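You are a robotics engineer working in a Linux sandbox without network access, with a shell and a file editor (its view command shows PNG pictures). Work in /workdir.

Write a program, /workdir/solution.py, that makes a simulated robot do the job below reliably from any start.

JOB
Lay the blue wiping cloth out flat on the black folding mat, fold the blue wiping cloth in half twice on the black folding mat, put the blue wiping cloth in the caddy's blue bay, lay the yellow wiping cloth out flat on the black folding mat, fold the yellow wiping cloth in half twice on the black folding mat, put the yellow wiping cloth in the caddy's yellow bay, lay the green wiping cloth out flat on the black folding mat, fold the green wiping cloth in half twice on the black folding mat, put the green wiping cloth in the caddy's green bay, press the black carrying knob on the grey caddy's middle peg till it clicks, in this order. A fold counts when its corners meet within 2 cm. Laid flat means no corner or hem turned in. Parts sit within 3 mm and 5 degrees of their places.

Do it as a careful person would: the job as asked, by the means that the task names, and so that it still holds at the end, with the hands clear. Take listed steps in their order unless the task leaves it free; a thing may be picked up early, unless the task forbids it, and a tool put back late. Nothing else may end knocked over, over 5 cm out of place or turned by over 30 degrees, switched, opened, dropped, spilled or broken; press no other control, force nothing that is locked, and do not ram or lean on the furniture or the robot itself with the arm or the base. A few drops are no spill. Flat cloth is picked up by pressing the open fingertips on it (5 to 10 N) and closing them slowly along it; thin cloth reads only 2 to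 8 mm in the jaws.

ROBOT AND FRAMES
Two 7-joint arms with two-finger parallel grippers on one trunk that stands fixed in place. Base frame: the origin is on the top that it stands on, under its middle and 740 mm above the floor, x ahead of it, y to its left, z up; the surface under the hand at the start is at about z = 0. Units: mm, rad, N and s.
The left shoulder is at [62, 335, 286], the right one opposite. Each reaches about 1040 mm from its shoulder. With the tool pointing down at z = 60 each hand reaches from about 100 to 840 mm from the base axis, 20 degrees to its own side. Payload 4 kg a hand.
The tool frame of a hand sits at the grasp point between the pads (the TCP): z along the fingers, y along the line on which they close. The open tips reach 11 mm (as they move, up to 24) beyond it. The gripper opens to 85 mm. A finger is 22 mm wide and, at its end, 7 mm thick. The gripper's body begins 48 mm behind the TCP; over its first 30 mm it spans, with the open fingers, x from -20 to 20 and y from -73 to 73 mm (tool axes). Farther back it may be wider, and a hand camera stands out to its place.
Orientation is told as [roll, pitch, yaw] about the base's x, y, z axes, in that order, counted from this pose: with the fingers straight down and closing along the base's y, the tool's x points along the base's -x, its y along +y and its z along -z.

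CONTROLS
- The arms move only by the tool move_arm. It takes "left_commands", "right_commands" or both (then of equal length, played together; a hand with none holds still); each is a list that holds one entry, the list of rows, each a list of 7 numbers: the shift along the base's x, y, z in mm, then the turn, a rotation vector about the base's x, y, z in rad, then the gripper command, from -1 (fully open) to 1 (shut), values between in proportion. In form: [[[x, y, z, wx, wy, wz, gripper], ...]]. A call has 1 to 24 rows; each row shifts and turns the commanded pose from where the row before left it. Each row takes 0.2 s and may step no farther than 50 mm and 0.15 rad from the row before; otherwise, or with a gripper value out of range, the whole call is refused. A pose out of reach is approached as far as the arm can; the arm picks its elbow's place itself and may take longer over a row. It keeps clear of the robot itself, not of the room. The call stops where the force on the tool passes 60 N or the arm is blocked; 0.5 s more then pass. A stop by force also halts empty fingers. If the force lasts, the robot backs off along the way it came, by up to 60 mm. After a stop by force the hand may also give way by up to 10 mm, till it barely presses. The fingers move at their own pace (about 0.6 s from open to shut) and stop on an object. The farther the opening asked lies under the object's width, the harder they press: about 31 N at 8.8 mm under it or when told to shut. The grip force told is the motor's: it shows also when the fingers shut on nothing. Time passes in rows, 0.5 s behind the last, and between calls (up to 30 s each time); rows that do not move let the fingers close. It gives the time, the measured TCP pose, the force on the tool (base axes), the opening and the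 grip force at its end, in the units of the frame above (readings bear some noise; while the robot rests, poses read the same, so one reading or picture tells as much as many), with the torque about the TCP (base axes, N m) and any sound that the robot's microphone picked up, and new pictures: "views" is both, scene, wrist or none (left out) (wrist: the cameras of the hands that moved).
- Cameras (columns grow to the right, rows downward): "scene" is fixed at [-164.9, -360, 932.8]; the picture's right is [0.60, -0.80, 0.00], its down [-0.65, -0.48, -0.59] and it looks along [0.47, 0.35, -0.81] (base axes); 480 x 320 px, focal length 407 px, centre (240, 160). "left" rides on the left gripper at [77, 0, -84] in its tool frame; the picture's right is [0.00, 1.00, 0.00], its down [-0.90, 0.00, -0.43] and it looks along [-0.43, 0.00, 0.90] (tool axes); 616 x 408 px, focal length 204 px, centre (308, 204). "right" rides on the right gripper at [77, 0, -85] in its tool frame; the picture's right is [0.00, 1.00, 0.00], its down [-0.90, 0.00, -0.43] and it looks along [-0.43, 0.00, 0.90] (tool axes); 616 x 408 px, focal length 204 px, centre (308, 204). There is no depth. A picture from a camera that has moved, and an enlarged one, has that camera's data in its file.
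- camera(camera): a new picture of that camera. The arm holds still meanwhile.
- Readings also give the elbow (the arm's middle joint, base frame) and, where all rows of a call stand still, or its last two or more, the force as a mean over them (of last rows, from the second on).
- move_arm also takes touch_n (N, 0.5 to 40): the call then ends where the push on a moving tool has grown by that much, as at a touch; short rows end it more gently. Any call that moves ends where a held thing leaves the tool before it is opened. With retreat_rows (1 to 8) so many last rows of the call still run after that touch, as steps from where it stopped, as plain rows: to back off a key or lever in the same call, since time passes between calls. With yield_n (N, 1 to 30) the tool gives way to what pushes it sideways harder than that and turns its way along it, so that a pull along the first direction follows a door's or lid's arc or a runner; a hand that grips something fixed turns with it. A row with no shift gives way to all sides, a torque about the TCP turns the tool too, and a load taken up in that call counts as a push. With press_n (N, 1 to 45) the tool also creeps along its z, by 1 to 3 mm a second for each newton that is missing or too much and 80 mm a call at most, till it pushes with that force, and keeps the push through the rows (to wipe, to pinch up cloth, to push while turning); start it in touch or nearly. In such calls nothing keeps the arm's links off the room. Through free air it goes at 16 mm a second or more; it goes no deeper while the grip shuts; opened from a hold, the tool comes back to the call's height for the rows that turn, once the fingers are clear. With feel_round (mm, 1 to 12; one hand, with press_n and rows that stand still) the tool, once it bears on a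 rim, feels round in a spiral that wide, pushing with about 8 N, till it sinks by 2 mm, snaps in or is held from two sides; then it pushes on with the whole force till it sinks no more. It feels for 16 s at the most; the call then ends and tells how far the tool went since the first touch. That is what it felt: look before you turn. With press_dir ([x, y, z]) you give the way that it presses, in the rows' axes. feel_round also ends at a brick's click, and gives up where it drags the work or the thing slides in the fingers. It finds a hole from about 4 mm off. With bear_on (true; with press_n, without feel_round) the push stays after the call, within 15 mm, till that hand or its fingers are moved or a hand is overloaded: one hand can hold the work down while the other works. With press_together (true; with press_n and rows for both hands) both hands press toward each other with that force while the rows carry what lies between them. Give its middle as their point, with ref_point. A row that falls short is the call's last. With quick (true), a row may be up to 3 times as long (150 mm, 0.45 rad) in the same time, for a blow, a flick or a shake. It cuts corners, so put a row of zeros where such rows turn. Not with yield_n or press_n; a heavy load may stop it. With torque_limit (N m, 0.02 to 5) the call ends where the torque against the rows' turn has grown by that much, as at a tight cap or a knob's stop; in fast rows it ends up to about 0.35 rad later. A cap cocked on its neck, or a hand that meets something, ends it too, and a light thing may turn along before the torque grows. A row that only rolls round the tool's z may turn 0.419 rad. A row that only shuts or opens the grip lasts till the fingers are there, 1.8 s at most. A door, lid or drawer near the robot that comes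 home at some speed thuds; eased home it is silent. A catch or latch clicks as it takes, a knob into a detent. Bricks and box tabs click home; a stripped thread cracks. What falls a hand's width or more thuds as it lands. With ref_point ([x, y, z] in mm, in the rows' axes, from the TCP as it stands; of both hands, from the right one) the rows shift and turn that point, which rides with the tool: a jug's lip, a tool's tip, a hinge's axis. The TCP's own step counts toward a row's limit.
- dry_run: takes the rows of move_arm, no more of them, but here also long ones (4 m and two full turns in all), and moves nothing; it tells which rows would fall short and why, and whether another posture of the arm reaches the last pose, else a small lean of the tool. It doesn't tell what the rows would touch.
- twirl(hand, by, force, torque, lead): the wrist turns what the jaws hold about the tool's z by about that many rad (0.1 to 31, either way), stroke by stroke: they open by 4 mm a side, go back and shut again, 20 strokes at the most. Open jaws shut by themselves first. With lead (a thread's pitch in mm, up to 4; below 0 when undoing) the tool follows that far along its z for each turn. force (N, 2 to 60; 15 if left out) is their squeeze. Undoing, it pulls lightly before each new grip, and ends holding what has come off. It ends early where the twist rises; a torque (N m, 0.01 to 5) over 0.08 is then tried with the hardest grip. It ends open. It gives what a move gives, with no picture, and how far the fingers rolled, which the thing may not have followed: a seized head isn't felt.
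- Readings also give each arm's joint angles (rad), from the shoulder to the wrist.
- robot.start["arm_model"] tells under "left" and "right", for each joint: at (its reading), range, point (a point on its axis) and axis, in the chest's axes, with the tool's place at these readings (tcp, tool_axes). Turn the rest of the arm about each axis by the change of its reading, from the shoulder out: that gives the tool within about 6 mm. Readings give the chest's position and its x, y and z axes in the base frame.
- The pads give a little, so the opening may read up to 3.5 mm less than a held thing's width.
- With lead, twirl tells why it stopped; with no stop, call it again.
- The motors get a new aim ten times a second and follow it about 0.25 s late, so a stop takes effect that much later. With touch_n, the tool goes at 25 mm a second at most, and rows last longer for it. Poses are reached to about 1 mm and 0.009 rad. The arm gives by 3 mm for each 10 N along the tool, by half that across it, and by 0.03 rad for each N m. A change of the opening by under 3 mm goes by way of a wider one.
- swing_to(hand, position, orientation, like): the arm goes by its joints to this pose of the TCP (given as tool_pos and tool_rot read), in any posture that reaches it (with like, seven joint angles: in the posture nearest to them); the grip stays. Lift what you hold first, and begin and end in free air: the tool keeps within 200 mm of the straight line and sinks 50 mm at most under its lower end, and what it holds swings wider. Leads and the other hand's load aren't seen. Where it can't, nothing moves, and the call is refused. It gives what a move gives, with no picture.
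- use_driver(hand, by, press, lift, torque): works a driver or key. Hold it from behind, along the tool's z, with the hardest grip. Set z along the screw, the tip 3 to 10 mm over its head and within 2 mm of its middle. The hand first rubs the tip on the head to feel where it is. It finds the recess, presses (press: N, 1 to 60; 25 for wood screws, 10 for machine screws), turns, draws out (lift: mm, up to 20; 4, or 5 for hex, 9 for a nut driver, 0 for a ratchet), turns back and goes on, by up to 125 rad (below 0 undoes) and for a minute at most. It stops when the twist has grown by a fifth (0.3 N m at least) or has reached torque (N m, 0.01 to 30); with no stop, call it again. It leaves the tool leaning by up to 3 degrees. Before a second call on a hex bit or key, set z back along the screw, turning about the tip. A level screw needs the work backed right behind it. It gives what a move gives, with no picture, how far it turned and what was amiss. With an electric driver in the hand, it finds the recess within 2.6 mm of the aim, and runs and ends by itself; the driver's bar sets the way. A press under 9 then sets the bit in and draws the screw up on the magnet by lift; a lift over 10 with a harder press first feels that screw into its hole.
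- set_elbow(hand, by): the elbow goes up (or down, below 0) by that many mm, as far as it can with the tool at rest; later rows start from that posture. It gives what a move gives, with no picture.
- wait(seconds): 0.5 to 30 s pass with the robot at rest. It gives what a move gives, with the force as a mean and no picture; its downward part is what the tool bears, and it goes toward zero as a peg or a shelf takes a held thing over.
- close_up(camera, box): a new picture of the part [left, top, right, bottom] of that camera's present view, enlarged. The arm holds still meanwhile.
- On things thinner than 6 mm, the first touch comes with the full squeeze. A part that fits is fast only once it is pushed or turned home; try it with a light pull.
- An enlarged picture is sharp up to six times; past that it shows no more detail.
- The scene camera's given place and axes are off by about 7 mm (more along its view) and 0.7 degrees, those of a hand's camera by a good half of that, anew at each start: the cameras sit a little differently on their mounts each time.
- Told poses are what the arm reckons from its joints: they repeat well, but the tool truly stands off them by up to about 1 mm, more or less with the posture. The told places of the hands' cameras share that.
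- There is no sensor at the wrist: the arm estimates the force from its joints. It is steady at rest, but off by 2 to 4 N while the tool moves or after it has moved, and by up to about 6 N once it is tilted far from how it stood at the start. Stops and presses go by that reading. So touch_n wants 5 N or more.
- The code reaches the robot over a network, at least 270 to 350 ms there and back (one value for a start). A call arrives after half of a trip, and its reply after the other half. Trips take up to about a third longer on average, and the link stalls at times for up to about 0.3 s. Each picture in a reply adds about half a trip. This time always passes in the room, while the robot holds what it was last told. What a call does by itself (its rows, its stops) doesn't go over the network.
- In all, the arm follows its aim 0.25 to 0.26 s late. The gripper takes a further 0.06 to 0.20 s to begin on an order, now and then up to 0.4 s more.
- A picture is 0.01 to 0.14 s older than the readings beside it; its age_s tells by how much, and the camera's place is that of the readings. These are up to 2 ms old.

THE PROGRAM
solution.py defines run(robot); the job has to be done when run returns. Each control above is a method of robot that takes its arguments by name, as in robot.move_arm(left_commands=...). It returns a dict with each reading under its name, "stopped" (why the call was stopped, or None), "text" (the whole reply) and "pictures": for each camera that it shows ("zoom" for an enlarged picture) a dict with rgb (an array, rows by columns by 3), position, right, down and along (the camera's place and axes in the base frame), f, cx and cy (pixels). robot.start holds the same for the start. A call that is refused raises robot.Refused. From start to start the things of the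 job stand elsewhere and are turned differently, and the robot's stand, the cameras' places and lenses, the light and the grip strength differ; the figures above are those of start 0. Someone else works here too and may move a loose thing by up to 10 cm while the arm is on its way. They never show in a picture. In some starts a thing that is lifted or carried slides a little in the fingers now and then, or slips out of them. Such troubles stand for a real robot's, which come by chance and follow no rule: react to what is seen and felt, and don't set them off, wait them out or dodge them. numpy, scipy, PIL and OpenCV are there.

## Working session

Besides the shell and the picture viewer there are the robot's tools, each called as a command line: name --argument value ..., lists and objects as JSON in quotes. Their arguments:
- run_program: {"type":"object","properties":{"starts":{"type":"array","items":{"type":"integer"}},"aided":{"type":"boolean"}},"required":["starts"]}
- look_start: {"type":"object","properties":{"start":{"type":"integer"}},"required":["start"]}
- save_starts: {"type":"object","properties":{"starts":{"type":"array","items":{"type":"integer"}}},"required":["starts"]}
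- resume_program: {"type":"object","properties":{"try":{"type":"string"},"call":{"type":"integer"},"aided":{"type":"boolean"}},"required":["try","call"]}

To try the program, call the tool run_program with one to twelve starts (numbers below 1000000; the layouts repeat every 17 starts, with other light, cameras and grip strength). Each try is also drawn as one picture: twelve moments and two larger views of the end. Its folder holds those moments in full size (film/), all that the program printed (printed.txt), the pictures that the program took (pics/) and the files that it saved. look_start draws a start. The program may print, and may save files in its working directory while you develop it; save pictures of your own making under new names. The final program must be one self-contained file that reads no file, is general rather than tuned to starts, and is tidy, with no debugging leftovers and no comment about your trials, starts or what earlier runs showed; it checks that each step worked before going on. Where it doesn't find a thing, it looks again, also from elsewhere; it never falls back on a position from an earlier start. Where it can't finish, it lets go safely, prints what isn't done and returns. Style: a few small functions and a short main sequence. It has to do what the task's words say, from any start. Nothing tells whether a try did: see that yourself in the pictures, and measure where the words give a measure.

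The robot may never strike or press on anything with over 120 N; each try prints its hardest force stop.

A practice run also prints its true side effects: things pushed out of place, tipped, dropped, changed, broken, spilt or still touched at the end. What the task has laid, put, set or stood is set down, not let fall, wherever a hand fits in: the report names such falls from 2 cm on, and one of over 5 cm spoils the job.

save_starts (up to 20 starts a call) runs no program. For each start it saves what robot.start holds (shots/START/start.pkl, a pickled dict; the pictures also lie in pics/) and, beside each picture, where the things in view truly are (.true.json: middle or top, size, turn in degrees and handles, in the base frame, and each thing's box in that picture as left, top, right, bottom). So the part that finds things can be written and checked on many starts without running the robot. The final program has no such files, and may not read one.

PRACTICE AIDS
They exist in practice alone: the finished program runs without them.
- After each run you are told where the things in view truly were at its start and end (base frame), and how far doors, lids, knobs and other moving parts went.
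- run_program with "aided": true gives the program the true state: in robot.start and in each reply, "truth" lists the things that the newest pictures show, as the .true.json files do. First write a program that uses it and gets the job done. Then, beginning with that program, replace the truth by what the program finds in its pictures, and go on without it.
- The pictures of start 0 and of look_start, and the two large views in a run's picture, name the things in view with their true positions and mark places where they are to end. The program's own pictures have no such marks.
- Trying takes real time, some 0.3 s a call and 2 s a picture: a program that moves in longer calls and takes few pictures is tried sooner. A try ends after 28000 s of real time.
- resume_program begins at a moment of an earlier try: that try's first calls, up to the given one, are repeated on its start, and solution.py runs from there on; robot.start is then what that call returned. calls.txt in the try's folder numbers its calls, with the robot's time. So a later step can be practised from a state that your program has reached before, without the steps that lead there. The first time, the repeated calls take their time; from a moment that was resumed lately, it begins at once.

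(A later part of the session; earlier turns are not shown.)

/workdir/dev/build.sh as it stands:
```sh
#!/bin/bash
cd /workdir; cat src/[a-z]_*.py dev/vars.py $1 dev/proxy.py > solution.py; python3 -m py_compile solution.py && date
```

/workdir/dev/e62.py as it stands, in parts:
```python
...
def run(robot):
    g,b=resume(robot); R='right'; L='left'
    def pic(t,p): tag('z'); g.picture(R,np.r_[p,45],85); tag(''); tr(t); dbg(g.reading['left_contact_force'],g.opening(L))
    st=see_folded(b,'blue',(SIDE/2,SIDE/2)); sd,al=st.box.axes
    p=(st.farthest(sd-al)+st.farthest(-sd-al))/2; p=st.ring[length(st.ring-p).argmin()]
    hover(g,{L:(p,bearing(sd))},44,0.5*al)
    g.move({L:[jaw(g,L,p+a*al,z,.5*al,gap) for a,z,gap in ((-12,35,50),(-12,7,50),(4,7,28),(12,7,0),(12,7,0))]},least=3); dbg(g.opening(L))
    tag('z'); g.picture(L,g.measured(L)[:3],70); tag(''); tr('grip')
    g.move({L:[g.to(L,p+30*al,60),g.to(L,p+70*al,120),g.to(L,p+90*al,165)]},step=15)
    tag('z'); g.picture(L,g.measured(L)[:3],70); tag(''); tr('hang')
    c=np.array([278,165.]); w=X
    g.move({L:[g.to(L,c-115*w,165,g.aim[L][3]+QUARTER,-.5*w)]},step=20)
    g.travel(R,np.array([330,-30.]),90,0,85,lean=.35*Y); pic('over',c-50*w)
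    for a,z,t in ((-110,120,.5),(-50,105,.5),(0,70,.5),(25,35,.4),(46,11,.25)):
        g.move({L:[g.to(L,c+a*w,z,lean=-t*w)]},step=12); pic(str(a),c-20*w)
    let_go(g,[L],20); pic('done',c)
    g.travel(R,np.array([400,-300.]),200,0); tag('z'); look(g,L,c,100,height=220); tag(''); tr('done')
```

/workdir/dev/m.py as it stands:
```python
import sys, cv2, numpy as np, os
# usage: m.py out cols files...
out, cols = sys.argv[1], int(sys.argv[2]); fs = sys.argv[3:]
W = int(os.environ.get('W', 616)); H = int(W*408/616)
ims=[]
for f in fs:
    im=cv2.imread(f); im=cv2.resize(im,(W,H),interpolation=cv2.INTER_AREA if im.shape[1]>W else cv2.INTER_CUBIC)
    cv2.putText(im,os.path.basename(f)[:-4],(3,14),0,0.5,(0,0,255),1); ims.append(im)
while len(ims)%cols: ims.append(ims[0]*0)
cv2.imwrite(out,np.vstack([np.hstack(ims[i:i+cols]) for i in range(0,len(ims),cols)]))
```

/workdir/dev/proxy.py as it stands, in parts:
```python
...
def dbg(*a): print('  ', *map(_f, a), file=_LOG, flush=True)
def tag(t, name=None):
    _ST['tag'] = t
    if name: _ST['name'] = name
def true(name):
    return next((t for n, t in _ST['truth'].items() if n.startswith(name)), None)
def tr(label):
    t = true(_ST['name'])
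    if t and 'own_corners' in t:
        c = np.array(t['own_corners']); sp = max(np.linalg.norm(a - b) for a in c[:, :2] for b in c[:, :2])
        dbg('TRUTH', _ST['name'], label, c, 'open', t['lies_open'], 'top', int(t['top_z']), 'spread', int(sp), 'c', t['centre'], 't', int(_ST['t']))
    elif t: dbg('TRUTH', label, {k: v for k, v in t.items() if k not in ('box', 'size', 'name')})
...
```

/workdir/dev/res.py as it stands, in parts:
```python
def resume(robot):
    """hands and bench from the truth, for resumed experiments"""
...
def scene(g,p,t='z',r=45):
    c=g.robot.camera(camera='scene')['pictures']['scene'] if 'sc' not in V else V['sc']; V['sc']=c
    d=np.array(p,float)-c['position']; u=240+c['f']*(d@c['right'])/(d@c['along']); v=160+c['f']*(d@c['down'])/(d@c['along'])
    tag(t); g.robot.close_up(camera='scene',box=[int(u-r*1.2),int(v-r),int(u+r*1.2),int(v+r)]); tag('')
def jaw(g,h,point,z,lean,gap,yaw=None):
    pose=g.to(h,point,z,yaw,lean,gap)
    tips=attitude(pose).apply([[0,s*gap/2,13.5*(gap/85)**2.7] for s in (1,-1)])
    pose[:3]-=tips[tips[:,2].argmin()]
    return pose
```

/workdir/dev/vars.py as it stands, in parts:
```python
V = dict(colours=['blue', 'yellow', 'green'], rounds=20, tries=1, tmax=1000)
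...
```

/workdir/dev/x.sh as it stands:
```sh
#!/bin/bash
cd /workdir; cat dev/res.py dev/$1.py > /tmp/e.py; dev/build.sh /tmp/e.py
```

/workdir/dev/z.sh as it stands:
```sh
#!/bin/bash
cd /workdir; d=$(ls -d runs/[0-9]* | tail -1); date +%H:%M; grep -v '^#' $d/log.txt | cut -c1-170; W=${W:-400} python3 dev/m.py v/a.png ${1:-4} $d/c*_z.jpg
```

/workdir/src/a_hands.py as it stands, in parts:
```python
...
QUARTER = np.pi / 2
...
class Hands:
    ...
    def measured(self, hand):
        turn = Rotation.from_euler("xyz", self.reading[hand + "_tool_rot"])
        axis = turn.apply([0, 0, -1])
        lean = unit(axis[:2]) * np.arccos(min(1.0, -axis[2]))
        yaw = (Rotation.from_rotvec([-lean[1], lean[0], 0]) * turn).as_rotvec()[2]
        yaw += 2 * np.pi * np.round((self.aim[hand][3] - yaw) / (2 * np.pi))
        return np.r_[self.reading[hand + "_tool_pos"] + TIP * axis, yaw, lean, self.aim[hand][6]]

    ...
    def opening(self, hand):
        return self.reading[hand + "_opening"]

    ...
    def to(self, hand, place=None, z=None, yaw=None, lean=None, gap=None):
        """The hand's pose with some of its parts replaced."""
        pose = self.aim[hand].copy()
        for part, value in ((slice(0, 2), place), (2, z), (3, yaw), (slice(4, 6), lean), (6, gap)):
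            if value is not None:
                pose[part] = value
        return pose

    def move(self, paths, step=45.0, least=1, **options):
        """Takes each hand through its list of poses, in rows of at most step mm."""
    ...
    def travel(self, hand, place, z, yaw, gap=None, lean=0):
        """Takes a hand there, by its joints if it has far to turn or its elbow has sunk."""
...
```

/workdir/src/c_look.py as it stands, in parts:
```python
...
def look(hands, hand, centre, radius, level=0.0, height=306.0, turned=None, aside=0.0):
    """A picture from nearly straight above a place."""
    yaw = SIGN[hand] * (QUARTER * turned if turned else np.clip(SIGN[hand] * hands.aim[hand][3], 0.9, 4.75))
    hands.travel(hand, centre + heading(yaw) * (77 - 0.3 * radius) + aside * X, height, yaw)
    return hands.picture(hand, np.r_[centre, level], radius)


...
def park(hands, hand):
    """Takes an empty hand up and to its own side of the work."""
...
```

resume_program --try "061_start23" --call 103 --aided true

```text
start 23: the program ran to its end; ended at 332 s after 29 calls; force stops 0; side effects: none; picture: runs/062_start23/film.png
truly, at the start (base frame, mm): blue wiping cloth middle [374.0, -57.0, 20.0], its own corners [[415.0, 31.0, 3.0], [406.0, -72.0, 3.0], [375.0, -175.0, 3.0], [318.0, -11.0, 22.0]], 32% lying open; black folding mat top [360.0, -95.0, 2.0], turned -90.0 degrees; caddy's blue bay top [278.0, 165.0, 4.0], turned -90.0 degrees; yellow wiping cloth middle [275.0, -389.0, 15.0], its own corners [[225.0, -398.0, 25.0], [237.0, -458.0, 1.0], [407.0, -368.0, 4.0], [226.0, -275.0, 5.0]], 43% lying open; caddy's yellow bay top [278.0, 330.0, 4.0], turned -90.0 degrees; green wiping cloth middle [492.0, -421.0, 14.0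], its own corners [[391.0, -338.0, 1.0], [535.0, -395.0, 1.0], [592.0, -435.0, 1.0], [520.0, -530.0, 7.0]], 40% lying open; caddy's green bay top [443.0, 165.0, 4.0], turned -90.0 degrees; black carrying knob middle [474.0, 357.0, 29.0], turned -14.0 degrees; grey caddy middle [360.0, 248.0, 27.0], turned -90.0 degrees; glove box middle [670.0, 140.0, 30.0], turned -93.0 degrees; swab box middle [670.0, -70.0, 23.0], turned -91.0 degrees; hand paste tin middle [670.0, -260.0, 30.0], turned -90.0 degrees; hairnet box middle [670.0, -460.0, 35.0], turned -87.0 degrees
truly, at the end (base frame, mm): blue wiping cloth middle [279.0, 165.0, 8.0], its own corners [[229.0, 98.0, 5.0], [218.0, 126.0, 13.0], [214.0, 117.0, 16.0], [218.0, 103.0, 7.0]], 27% lying open; black folding mat top [360.0, -95.0, 2.0], turned -90.0 degrees; caddy's blue bay top [278.0, 165.0, 4.0], turned -90.0 degrees; yellow wiping cloth middle [275.0, -389.0, 15.0], its own corners [[225.0, -398.0, 25.0], [237.0, -458.0, 1.0], [407.0, -368.0, 4.0], [226.0, -275.0, 5.0]], 43% lying open; caddy's yellow bay top [278.0, 330.0, 4.0], turned -90.0 degrees; green wiping cloth middle [492.0, -421.0, 14.0], its own corners [[391.0, -338.0, 1.0], [535.0, -395.0, 1.0], [592.0, -435.0, 1.0], [520.0, -530.0, 7.0]], 40% lying open; caddy's green bay top [443.0, 165.0, 4.0], turned -90.0 degrees; black carrying knob middle [474.0, 357.0, 29.0], turned -14.0 degrees; grey caddy middle [360.0, 248.0, 27.0], turned -90.0 degrees; hand paste tin middle [670.0, -260.0, 30.0], turned -90.0 degrees; hairnet box middle [670.0, -460.0, 35.0], turned -87.0 degrees; swab box middle [670.0, -70.0, 23.0], turned -91.0 degrees
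```

```bash
cd /workdir; dev/z.sh 4
```

```text
23:47
   FOLDED [131,131] 0.93 0.03 [362,-18]
   TRUTH blue folded [[302,27,3],[303,39,9],[303,45,9],[300,29,4]] open 0.27 top 21 spread 18 c [360,-21,6] t 275
   4.10
   TRUTH blue grip [[302,27,3],[308,23,8],[305,39,11],[300,29,4]] open 0.26 top 35 spread 16 c [362,-25,7] t 298
   TRUTH blue hang [[317,-21,59],[323,28,63],[311,12,53],[314,-9,53]] open 0.10 top 180 spread 49 c [362,9,116] t 302
   TRUTH blue over [[194,125,60],[140,133,63],[155,121,52],[177,120,51]] open 0.10 top 182 spread 54 c [162,166,117] t 313
   [-1.2,0.1,2.4] 3.20
   TRUTH blue -110 [[195,127,37],[143,133,18],[154,119,8],[171,113,7]] open 0.11 top 137 spread 52 c [165,166,73] t 315
   [-3,-0.6,1.1] 3.20
   TRUTH blue -50 [[193,99,16],[173,132,16],[166,118,12],[178,105,8]] open 0.15 top 121 spread 38 c [207,165,63] t 318
   [-2.9,-0.3,0.1] 3.20
   TRUTH blue 0 [[217,97,5],[206,127,7],[199,116,7],[205,102,5]] open 0.20 top 86 spread 31 c [252,165,35] t 320
   [-0.6,-2.2,0.1] 3.20
   TRUTH blue 25 [[218,98,5],[207,127,11],[201,116,13],[206,102,6]] open 0.24 top 52 spread 31 c [263,165,17] t 322
   [-2.5,-1.4,2.5] 3.20
   TRUTH blue 46 [[229,98,5],[217,127,13],[213,116,15],[218,103,7]] open 0.25 top 33 spread 31 c [278,164,10] t 324
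   [-5.1,-0.8,4.4] 4.10
   TRUTH blue done [[229,98,5],[218,126,13],[214,117,16],[218,103,7]] open 0.27 top 21 spread 30 c [279,165,8] t 327
   [-1.9,-3.5,0.7] 20.00
   TRUTH blue done [[229,98,5],[218,126,13],[214,117,16],[218,103,7]] open 0.27 top 21 spread 30 c [279,165,8] t 331
```

View /workdir/v/a.png

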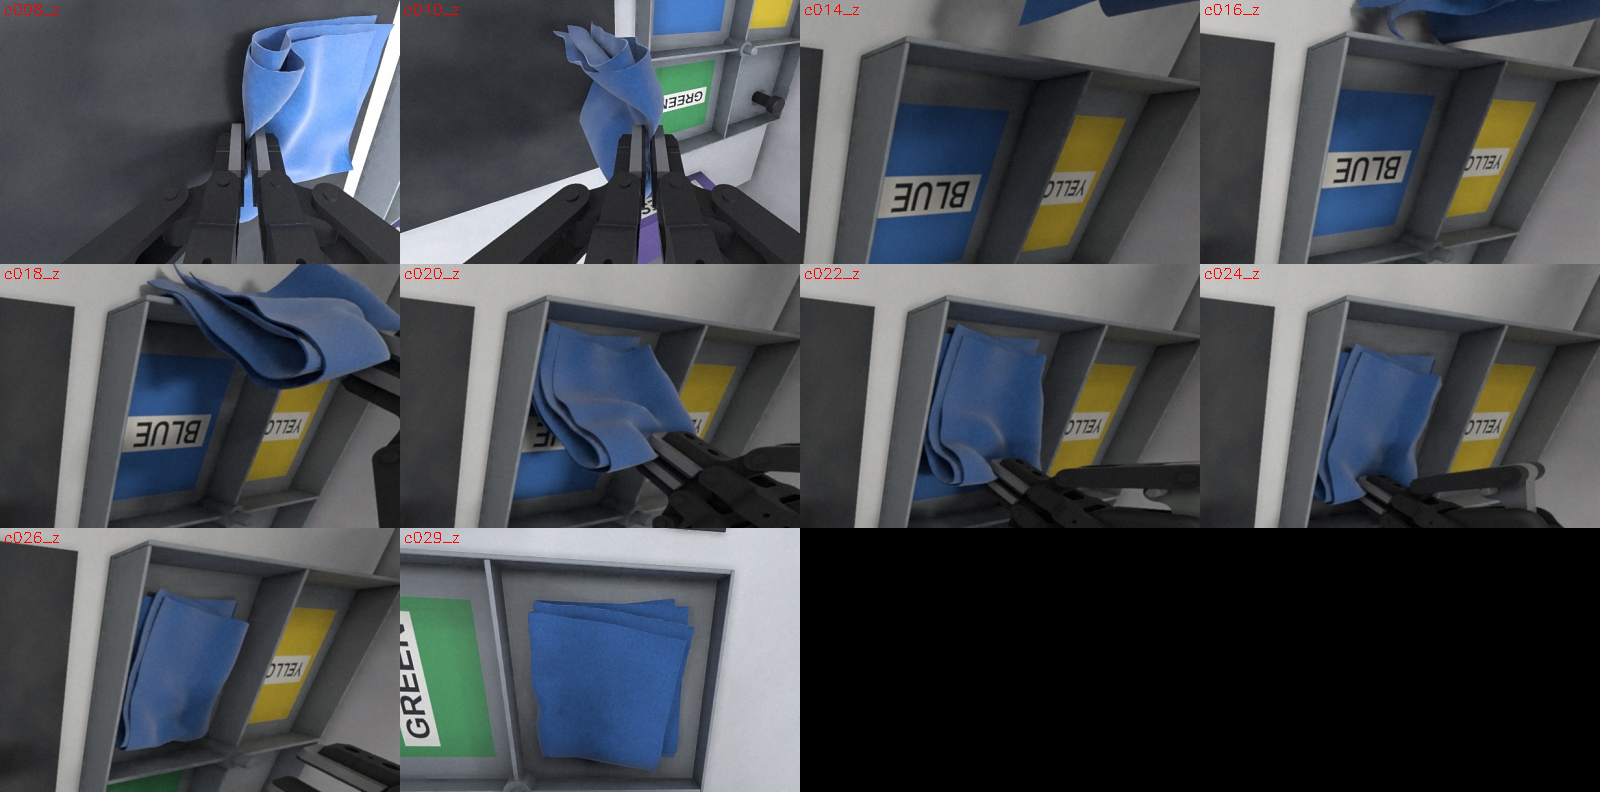

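```bash
cd /workdir; cat >> dev/res.py <<'EOF'
def grip_fold(g,h,p,inw,bite=16,t=.5,z=7):
    g.move({h:[jaw(g,h,p+(bite-gap*np.cos(t))*inw,zz,t*inw,gap) for zz,gap in ((35,36),(z,36),(z,18),(z,0),(z,0))]},least=4); dbg('grip',g.opening(h))
EOF
python3 - <<'EOF'
s=open('/workdir/dev/e62.py').read()
a=s.index("    g.move({L:[jaw"); b=s.index("\n",a)
s=s[:a]+"    grip_fold(g,L,p,al,17,.5,8)"+s[b:]
s=s.replace("; pic('over',c-50*w)","").replace("((-110,120,.5),(-50,105,.5),(0,70,.5),(25,35,.4),(46,11,.25))","((-110,128,.5),(-50,105,.5),(0,60,.5),(25,35,.4),(46,11,.25))").replace("; pic(str(a),c-20*w)","; pic(str(a),c-20*w) if a in(0,46) else tr(str(a))").replace("; pic('done',c)","")
open('/workdir/dev/e63.py','w').write(s)
EOF
dev/x.sh e63
```

```text
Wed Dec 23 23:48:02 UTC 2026
```

resume_program --try "061_start23" --call 103 --aided true

```text
start 23: the program ran to its end; ended at 331 s after 24 calls; force stops 0; side effects: none; picture: runs/063_start23/film.png
truly, at the start (base frame, mm): blue wiping cloth middle [374.0, -57.0, 20.0], its own corners [[415.0, 31.0, 3.0], [406.0, -72.0, 3.0], [375.0, -175.0, 3.0], [318.0, -11.0, 22.0]], 32% lying open; black folding mat top [360.0, -95.0, 2.0], turned -90.0 degrees; caddy's blue bay top [278.0, 165.0, 4.0], turned -90.0 degrees; yellow wiping cloth middle [275.0, -389.0, 15.0], its own corners [[225.0, -398.0, 25.0], [237.0, -458.0, 1.0], [407.0, -368.0, 4.0], [226.0, -275.0, 5.0]], 43% lying open; caddy's yellow bay top [278.0, 330.0, 4.0], turned -90.0 degrees; green wiping cloth middle [492.0, -421.0, 14.0], its own corners [[391.0, -338.0, 1.0], [535.0, -395.0, 1.0], [592.0, -435.0, 1.0], [520.0, -530.0, 7.0]], 40% lying open; caddy's green bay top [443.0, 165.0, 4.0], turned -90.0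 degrees; black carrying knob middle [474.0, 357.0, 29.0], turned -14.0 degrees; grey caddy middle [360.0, 248.0, 27.0], turned -90.0 degrees; glove box middle [670.0, 140.0, 30.0], turned -93.0 degrees; swab box middle [670.0, -70.0, 23.0], turned -91.0 degrees; hand paste tin middle [670.0, -260.0, 30.0], turned -90.0 degrees; hairnet box middle [670.0, -460.0, 35.0], turned -87.0 degrees
truly, at the end (base frame, mm): blue wiping cloth middle [272.0, 164.0, 7.0], its own corners [[216.0, 106.0, 5.0], [217.0, 104.0, 13.0], [213.0, 105.0, 13.0], [211.0, 107.0, 7.0]], 27% lying open; black folding mat top [360.0, -95.0, 2.0], turned -90.0 degrees; caddy's blue bay top [278.0, 165.0, 4.0], turned -90.0 degrees; yellow wiping cloth middle [275.0, -389.0, 15.0], its own corners [[225.0, -398.0, 25.0], [237.0, -458.0, 1.0], [407.0, -368.0, 4.0], [226.0, -275.0, 5.0]], 43% lying open; caddy's yellow bay top [278.0, 330.0, 4.0], turned -90.0 degrees; green wiping cloth middle [492.0, -421.0, 14.0], its own corners [[391.0, -338.0, 1.0], [535.0, -395.0, 1.0], [592.0, -435.0, 1.0], [520.0, -530.0, 7.0]], 40% lying open; caddy's green bay top [443.0, 165.0, 4.0], turned -90.0 degrees; black carrying knob middle [474.0, 357.0, 29.0], turned -14.0 degrees; grey caddy middle [360.0, 248.0, 27.0], turned -90.0 degrees; hand paste tin middle [670.0, -260.0, 30.0], turned -90.0 degrees; hairnet box middle [670.0, -460.0, 35.0], turned -87.0 degrees; swab box middle [670.0, -70.0, 23.0], turned -91.0 degrees
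```

```bash
cd /workdir; W=320 dev/z.sh 5
```

```text
23:50
   FOLDED [131,131] 0.93 0.02 [362,-19]
   TRUTH blue folded [[302,27,3],[303,39,9],[303,45,9],[300,29,4]] open 0.27 top 21 spread 18 c [360,-21,6] t 275
   grip 4.10
   TRUTH blue grip [[301,29,3],[300,40,9],[300,46,9],[298,31,4]] open 0.27 top 21 spread 17 c [360,-16,5] t 299
   TRUTH blue hang [[323,-17,49],[305,23,55],[310,13,46],[319,-5,44]] open 0.08 top 173 spread 43 c [362,13,109] t 303
   TRUTH blue -110 [[187,123,12],[153,106,19],[159,112,9],[178,120,7]] open 0.08 top 137 spread 38 c [166,165,71] t 315
   TRUTH blue -50 [[191,108,3],[170,107,11],[169,110,4],[177,110,1]] open 0.13 top 114 spread 22 c [204,165,55] t 317
   TRUTH blue 0 [[198,105,5],[199,104,20],[198,104,21],[198,106,18]] open 0.20 top 69 spread 2 c [244,164,24] t 319
   [-2.2,-0.2,1.1] 3.50
   TRUTH blue 25 [[204,106,5],[202,105,13],[198,105,13],[198,107,7]] open 0.23 top 45 spread 6 c [256,164,14] t 321
   TRUTH blue 46 [[216,106,5],[217,104,13],[213,105,13],[211,107,8]] open 0.25 top 25 spread 6 c [271,164,7] t 323
   [-2.6,-1.8,0.5] 3.50
   TRUTH blue done [[216,106,5],[217,104,13],[213,105,13],[211,107,7]] open 0.27 top 18 spread 6 c [272,164,7] t 330
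```

View /workdir/v/a.png

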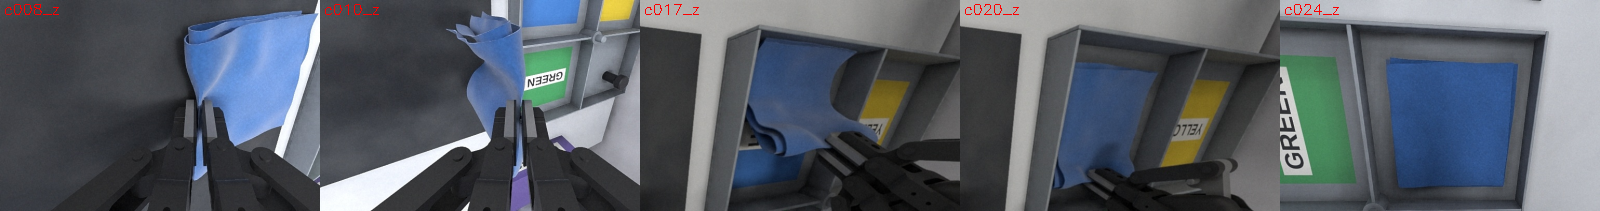

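```bash
cd /workdir
cat > dev/e64.py <<'EOF'
V['cal']=dict(right=[4.3,2.2,-1.1],left=[3.4,3.7,.4])
def run(robot):
    g,b=resume(robot); R='right'; L='left'
    park(g,R); tag('z'); look(g,L,np.array([250,250.]),250,turned=1); tag('')
    g.travel(L,np.array([300,250.]),165,QUARTER,0,lean=-.5*X)
    for x in (170,150,135,120,105):
        for z in (165,128):
            g.move({L:[g.to(L,np.array([x,330.]),z)]},step=20,touch_n=10); dbg(x,z,g.measured(L)[:3],g.measured(L)[4:6],g.reading['left_elbow'],g.reading['left_contact_force'])
    scene(g,np.r_[120,330,100],r=50)
EOF
dev/x.sh e64; python3 - <<'EOF'
import json,glob
for s in range(17):
    T={}
    for f in glob.glob(f'/workdir/shots/{s}/pics/*.true.json')+glob.glob(f'/workdir/shots/{s}/*.true.json'):
        d=json.load(open(f)); d=d if isinstance(d,list) else d.get('things',d)
        for t in d: T[t['name']]=t
    g=lambda n:(T.get(n) or {}).get('middle') or (T.get(n) or {}).get('centre') or (T.get(n) or {}).get('top')
    print(s,g('grey caddy'),g('black carrying knob'))
EOF
```

```text
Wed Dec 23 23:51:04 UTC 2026
0 [360.0, 248.0, 27.0] [510.0, 359.0, 29.0]
1 [360.0, 248.0, 27.0] [480.0, 316.0, 29.0]
2 [310.0, 248.0, 27.0] [403.0, 284.0, 29.0]
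3 [360.0, 248.0, 27.0] [442.0, 233.0, 29.0]
4 [360.0, 248.0, 27.0] [472.0, 371.0, 29.0]
5 [360.0, 248.0, 27.0] [405.0, 313.0, 29.0]
6 [360.0, 248.0, 27.0] [474.0, 357.0, 29.0]
7 [360.0, 248.0, 27.0] [475.0, 313.0, 29.0]
8 [360.0, 248.0, 27.0] [510.0, 385.0, 29.0]
9 [360.0, 248.0, 27.0] [424.0, 351.0, 29.0]
10 [360.0, 248.0, 27.0] [480.0, 354.0, 29.0]
11 [360.0, 248.0, 27.0] [423.0, 280.0, 29.0]
12 [360.0, 248.0, 27.0] [417.0, 306.0, 29.0]
13 [360.0, 248.0, 27.0] [493.0, 373.0, 29.0]
14 [310.0, 248.0, 27.0] [490.0, 304.0, 26.0]
15 [360.0, 248.0, 27.0] [409.0, 321.0, 29.0]
16 [360.0, 248.0, 27.0] [377.0, 332.0, 29.0]
```

resume_program --try "061_start23" --call 103 --aided true

```text
start 23: the program ran to its end; ended at 316 s after 17 calls; force stops 0; side effects: none; picture: runs/064_start23/film.png
truly, at the start (base frame, mm): blue wiping cloth middle [374.0, -57.0, 20.0], its own corners [[415.0, 31.0, 3.0], [406.0, -72.0, 3.0], [375.0, -175.0, 3.0], [318.0, -11.0, 22.0]], 32% lying open; black folding mat top [360.0, -95.0, 2.0], turned -90.0 degrees; caddy's blue bay top [278.0, 165.0, 4.0], turned -90.0 degrees; yellow wiping cloth middle [275.0, -389.0, 15.0], its own corners [[225.0, -398.0, 25.0], [237.0, -458.0, 1.0], [407.0, -368.0, 4.0], [226.0, -275.0, 5.0]], 43% lying open; caddy's yellow bay top [278.0, 330.0, 4.0], turned -90.0 degrees; green wiping cloth middle [492.0, -421.0, 14.0], its own corners [[391.0, -338.0, 1.0], [535.0, -395.0, 1.0], [592.0, -435.0, 1.0], [520.0, -530.0, 7.0]], 40% lying open; caddy's green bay top [443.0, 165.0, 4.0], turned -90.0 degrees; black carrying knob middle [474.0, 357.0, 29.0], turned -14.0 degrees; grey caddy middle [360.0, 248.0, 27.0], turned -90.0 degrees; glove box middle [670.0,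 140.0, 30.0], turned -93.0 degrees; swab box middle [670.0, -70.0, 23.0], turned -91.0 degrees; hand paste tin middle [670.0, -260.0, 30.0], turned -90.0 degrees; hairnet box middle [670.0, -460.0, 35.0], turned -87.0 degrees
truly, at the end (base frame, mm): blue wiping cloth middle [360.0, -21.0, 6.0], its own corners [[302.0, 27.0, 3.0], [303.0, 39.0, 9.0], [303.0, 45.0, 9.0], [300.0, 29.0, 4.0]], 27% lying open; black folding mat top [360.0, -95.0, 2.0], turned -90.0 degrees; caddy's blue bay top [278.0, 165.0, 4.0], turned -90.0 degrees; yellow wiping cloth middle [275.0, -389.0, 15.0], its own corners [[225.0, -398.0, 25.0], [237.0, -458.0, 1.0], [407.0, -368.0, 4.0], [226.0, -275.0, 5.0]], 43% lying open; caddy's yellow bay top [278.0, 330.0, 4.0], turned -90.0 degrees; green wiping cloth middle [492.0, -421.0, 14.0], its own corners [[391.0, -338.0, 1.0], [535.0, -395.0, 1.0], [592.0, -435.0, 1.0], [520.0, -530.0, 7.0]], 40% lying open; caddy's green bay top [443.0, 165.0, 4.0], turned -90.0 degrees; black carrying knob middle [474.0, 357.0, 29.0], turned -14.0 degrees; grey caddy middle [360.0, 248.0, 27.0], turned -90.0 degrees; hairnet box middle [670.0, -460.0, 35.0], turned -87.0 degrees; hand paste tin middle [670.0, -260.0, 30.0], turned -90.0 degrees
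```

```bash
cd /workdir; W=400 dev/z.sh 2
```

```text
23:52
   170 165 [170,328,166] [-0.5,0.1] [132,323,700] [1.9,-0.7,2]
   170 128 [169,330,128] [-0.5,0.11] [175,316,690] [0.6,-0.2,1.7]
   150 165 [150,331,165] [-0.5,0.1] [115,326,703] [-1.7,-0.3,-0.1]
   150 128 [150,329,128] [-0.5,0.1] [158,319,695] [-0.8,-1.5,1.4]
   135 165 [136,331,165] [-0.5,0.11] [105,328,704] [-0.3,-1.8,0.3]
   135 128 [134,330,128] [-0.5,0.1] [151,321,697] [-0.1,0.2,1.3]
   TEXT left hand out of reach, approached as far as the arm can: row 2 (row 2: the arm would meet the robot's body; short by 14.0 mm and 0.0 rad)
   120 165 [126,330,152] [-0.5,0.1] [113,327,703] [-0.4,0,-1.3]
   TEXT left hand out of reach, approached as far as the arm can: row 1 (row 1: the arm would meet the robot's body; short by 12.0 mm and 0.0 rad)
   120 128 [126,330,152] [-0.5,0.1] [113,327,703] [-0.3,0.3,-0.8]
   TEXT left hand out of reach, approached as far as the arm can: row 1 (row 1: the arm would meet the robot's body; short by 12.0 mm and 0.0 rad)
   105 165 [126,330,152] [-0.5,0.1] [113,327,703] [-0.1,0.3,-0.8]
   TEXT left hand out of reach, approached as far as the arm can: row 1 (row 1: the arm would meet the robot's body; short by 16.0 mm and 0.0 rad)
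   105 128 [126,330,152] [-0.5,0.1] [113,327,703] [-0.1,0.1,-0.8]
```

View /workdir/v/a.png

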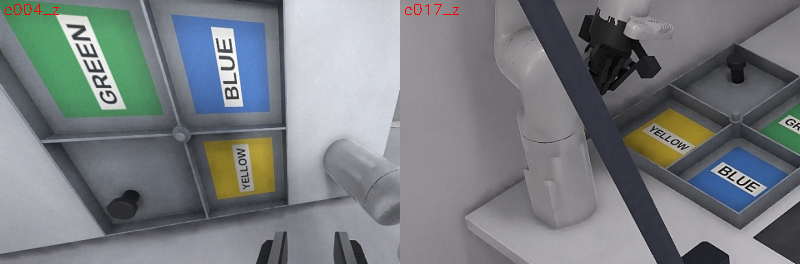

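```bash
cd /workdir; cat src/f_knob.py dev/skip.py dev/t10.py dev/s.sh dev/sum.py
```

```text
# ---------------------------------------------------------------- the knob

def over_knob(hands, place, z, gap):
    """The left hand's pose for a knob at that place; it leans so that the elbow keeps off the room's wall."""
    return hands.to("left", place + 2 * Y, z, QUARTER, 0.27 * Y, gap)


def has_knob(hands):
    return 31 < hands.opening("left") < 39


def pick_knob(hands, bench):
    for _ in range(4):
        tag('knob', 'black carry')  #D
        knob = bench.see_knob()
        dbg('KNOB', knob); tr('knob'); tag('')  #D
        hands.move({"left": [over_knob(hands, knob, z, 56) for z in (100, 62)]})
        if hands.move({"left": [over_knob(hands, knob, 40, 56)]}, step=5, touch_n=10) or hands.aim["left"][2] < 44:
            hands.move({"left": [hands.to("left", gap=0)]}, least=3)
            hands.move({"left": [hands.to("left", z=110)]}, step=25)
            if has_knob(hands):
                return
        let_go(hands, ["left"], 56)
    raise Failed("the knob could not be picked up")


def lower_knob(hands, place, above, lowest):
    """Brings the knob over a place and down till it bears on something."""
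    hands.move({"left": [over_knob(hands, place, z, 0) for z in (110, above)]}, step=25)
    hands.move({"left": [hands.to("left", z=lowest)]}, step=3, touch_n=6)


def stand_knob_aside(hands, bench):
    """Stands the held knob in the bay that has no label."""
    lower_knob(hands, bench.caddy - sum(bench.bays.values()) @ bench.axes, 55, 36)
    let_go(hands, ["left"], 56)


def clear_bay(hands, bench, colour):
    """Finds a bay, and takes the knob out of it if it stands there."""
    for _ in range(4):
        tag('bay')  #D
        knob = bench.see_knob()
        if abs(bench.axes @ (knob - bench.caddy) - bench.bays[colour]).max() > 82:
            return bench.see_bay(colour, around(bench.caddy - 20 * Y, 70))
        pick_knob(hands, bench)
        stand_knob_aside(hands, bench)
        tag('', colour)  #D
    raise Failed(f"the knob is in the {colour} bay")


def press_knob_on(hands, bench):
    """Sets the knob on the peg and presses till the click is heard."""
    for _ in range(5):
        pick_knob(hands, bench)
        tag('peg')  #D
        peg = bench.see_peg()
        dbg('PEG', peg); tag('')  #D
        hands.clicked = False
        lower_knob(hands, peg, 100, 72)
        for options in ({"press_n": 25, "feel_round": 6}, {"press_n": 40, "feel_round": 10}):
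            if has_knob(hands) and not hands.clicked:
                hands.move({"left": [hands.measured("left")]}, least=3, press_dir=[0, 0, -1], **options)
        tr('felt')  #D
        if hands.clicked:
            return let_go(hands, ["left"], 60)
        hands.move({"left": [hands.to("left", z=110)]}, step=5)
        if has_knob(hands):
            stand_knob_aside(hands, bench)
    raise Failed("the knob did not click onto the peg")


# ---------------------------------------------------------------- the job

def run(robot):
    hands, chance = Hands(robot), np.random.default_rng(0)
    to_do = [f"folding and stowing the {colour} cloth" for colour in HUES] + ["pressing the knob on"]
    try:
        bench = Bench(hands)
        for colour in V['colours']:
            put_away(hands, bench, colour, chance)
            to_do.pop(0)
        press_knob_on(hands, bench)
        dbg('DONE'); tag('final'); look(hands, "left", bench.caddy, 190, turned=1)  #D
    except (Failed, robot.Refused) as trouble:
        print(f"Stopped: {trouble}. Not done: {', '.join(to_do)}.")
        set_down(hands)
V['tmax']=900
def dump(hands,bench,colour):
    for _ in range(3):
        try:
            cl=bench.see_cloth(colour); hover(hands,{'left':(cl.centre,QUARTER)},70); pinch(hands,['left'])
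            bay=bench.caddy+bench.bays[colour]*[1,1]
            carry(hands,{'left':[hands.to('left',z=230),hands.to('left',bay,230),hands.to('left',bay,50)]},45); let_go(hands,['left']); return
        except Failed: set_down(hands)
def put_away(hands,bench,colour,chance):
    try:
        c=lay_flat(hands,bench,colour,chance); vary_fold(); fold_once(hands,c); fold_again(hands, bench, see_folded(bench, colour, (SIDE + 4, SIDE / 2))); pack = see_folded(bench, colour, (SIDE / 2, SIDE / 2))
        park(hands,'right'); label=bench.see_bay(colour, around(bench.caddy - 20 * Y, 70))
        stow(hands,pack,label)
    except Failed as e:
        dbg('FAILED',e); set_down(hands); return dump(hands,bench,colour)
    try: check_stowed(hands,colour,label)
    except Failed as e: dbg('FAILED',e)
import glob,re,sys,numpy as np
def rel(l):
    c=np.array(eval(l.split()[3])); m=np.median(c,0); m[2]=0; return str((c-m).round().astype(int).tolist()).replace(' ','').replace('],[',' ').strip('[]')
for d in sorted(glob.glob(f'runs/{sys.argv[1]}*')):
    k=0; out=''
    for l in open(d+'/log.txt'):
        if l[0]=='#': n=int(l.split()[0][1:])
        if 'ACT fold' in l: k=1; out=d[-2:]+f' #{n} i'+l.split()[2]; f=0
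        if not k: continue
        w=l.split()
        if 'FOLDED' in l:
            f+=1
            if f==2: out+=f' {w[1]} {w[2]} a{w[3]}'
        if 'TRUTH' in l and ' folded ' in l:
            c=np.array(eval(w[3])); D=np.sort(np.linalg.norm(c[:,None,:2]-c[None,:,:2],axis=2),1)
            out+=f' {w[1][0]} f1={D[:,1].max():.0f}' if f==1 else f' #{n} f2={w[9]}'+(f'({rel(l)})' if int(w[9])>19 else '')
        if 'ACT stow' in l: out+=' | '+','.join(w[2:5:2]); f=3
        if f==3 and 'PINCHED' in l: out+=' o'+w[1][:3]
        if f==3 and 'TRUTH' in l and ' up ' in l: out+=f' up={w[9]} z{min(c[2] for c in eval(w[3]))}'
        if 'TRUTH' in l and ' bay ' in l: print(out,'bay',w[9],w[5]); k=0
        if 'FAILED' in l: print(out,l.strip()[:50]); k=0
#!/bin/bash
cd /workdir; python3 dev/sum.py $1 | sed -E 's/\|([byg])#([0-9]+) /|/g; s/sm:([01])/s\1/g; s/<folded 2[0-9][0-9]> //g; s/a fold of the [a-z]+ cloth/uneven/g'
"""one line per start: sum.py 032"""
import sys,glob,re
for d in sorted(glob.glob(f'runs/{sys.argv[1]}*'),key=lambda d:int(d.split('start')[1])):
    out=[]; last=''
    for l in open(d+'/log.txt'):
        w=l.split()
        if not w: continue
        if l[0]=='#': last=' '.join(w[:3]); n=w[0]
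        elif w[0]=='TRUTH' and w[2]=='see': out.append(f"|{w[1][0]}{n} {w[5][1:] if w[5][0]=='0' else w[5]}")
        elif w[0]=='SEEN': out.append(f"|{w[1][0]}{n} {w[2]}")
        elif w[0]=='ACT': out.append(w[1][:2]+':'+','.join(x.replace('.00','').replace('.50','.5') for x in w[2:]))
        elif w[0]=='SPAN': out.append('s'+w[1].split('.')[0])
        elif w[0]=='SQUARE': out.append('Q'+w[1])
        elif w[0]=='FAILED': out.append('!'+('miss' if 'did not get' in l else 'lost' if 'lost' in l else ' '.join(w[1:7])))
        elif w[0]=='EXC': out.append('EXC')
        elif w[0]=='TEXT' and re.search('blocked|limit',l): out.append('['+(re.findall(r'\(([^()]* on [^()]*)\)',l) or ['stop'])[0]+']')
        elif w[0]=='TRUTH' and w[2] in('folded','bay'): out.append(f"<{w[2]} {w[9]}>")
    print(d.split('start')[1],last,' '.join(out))
```

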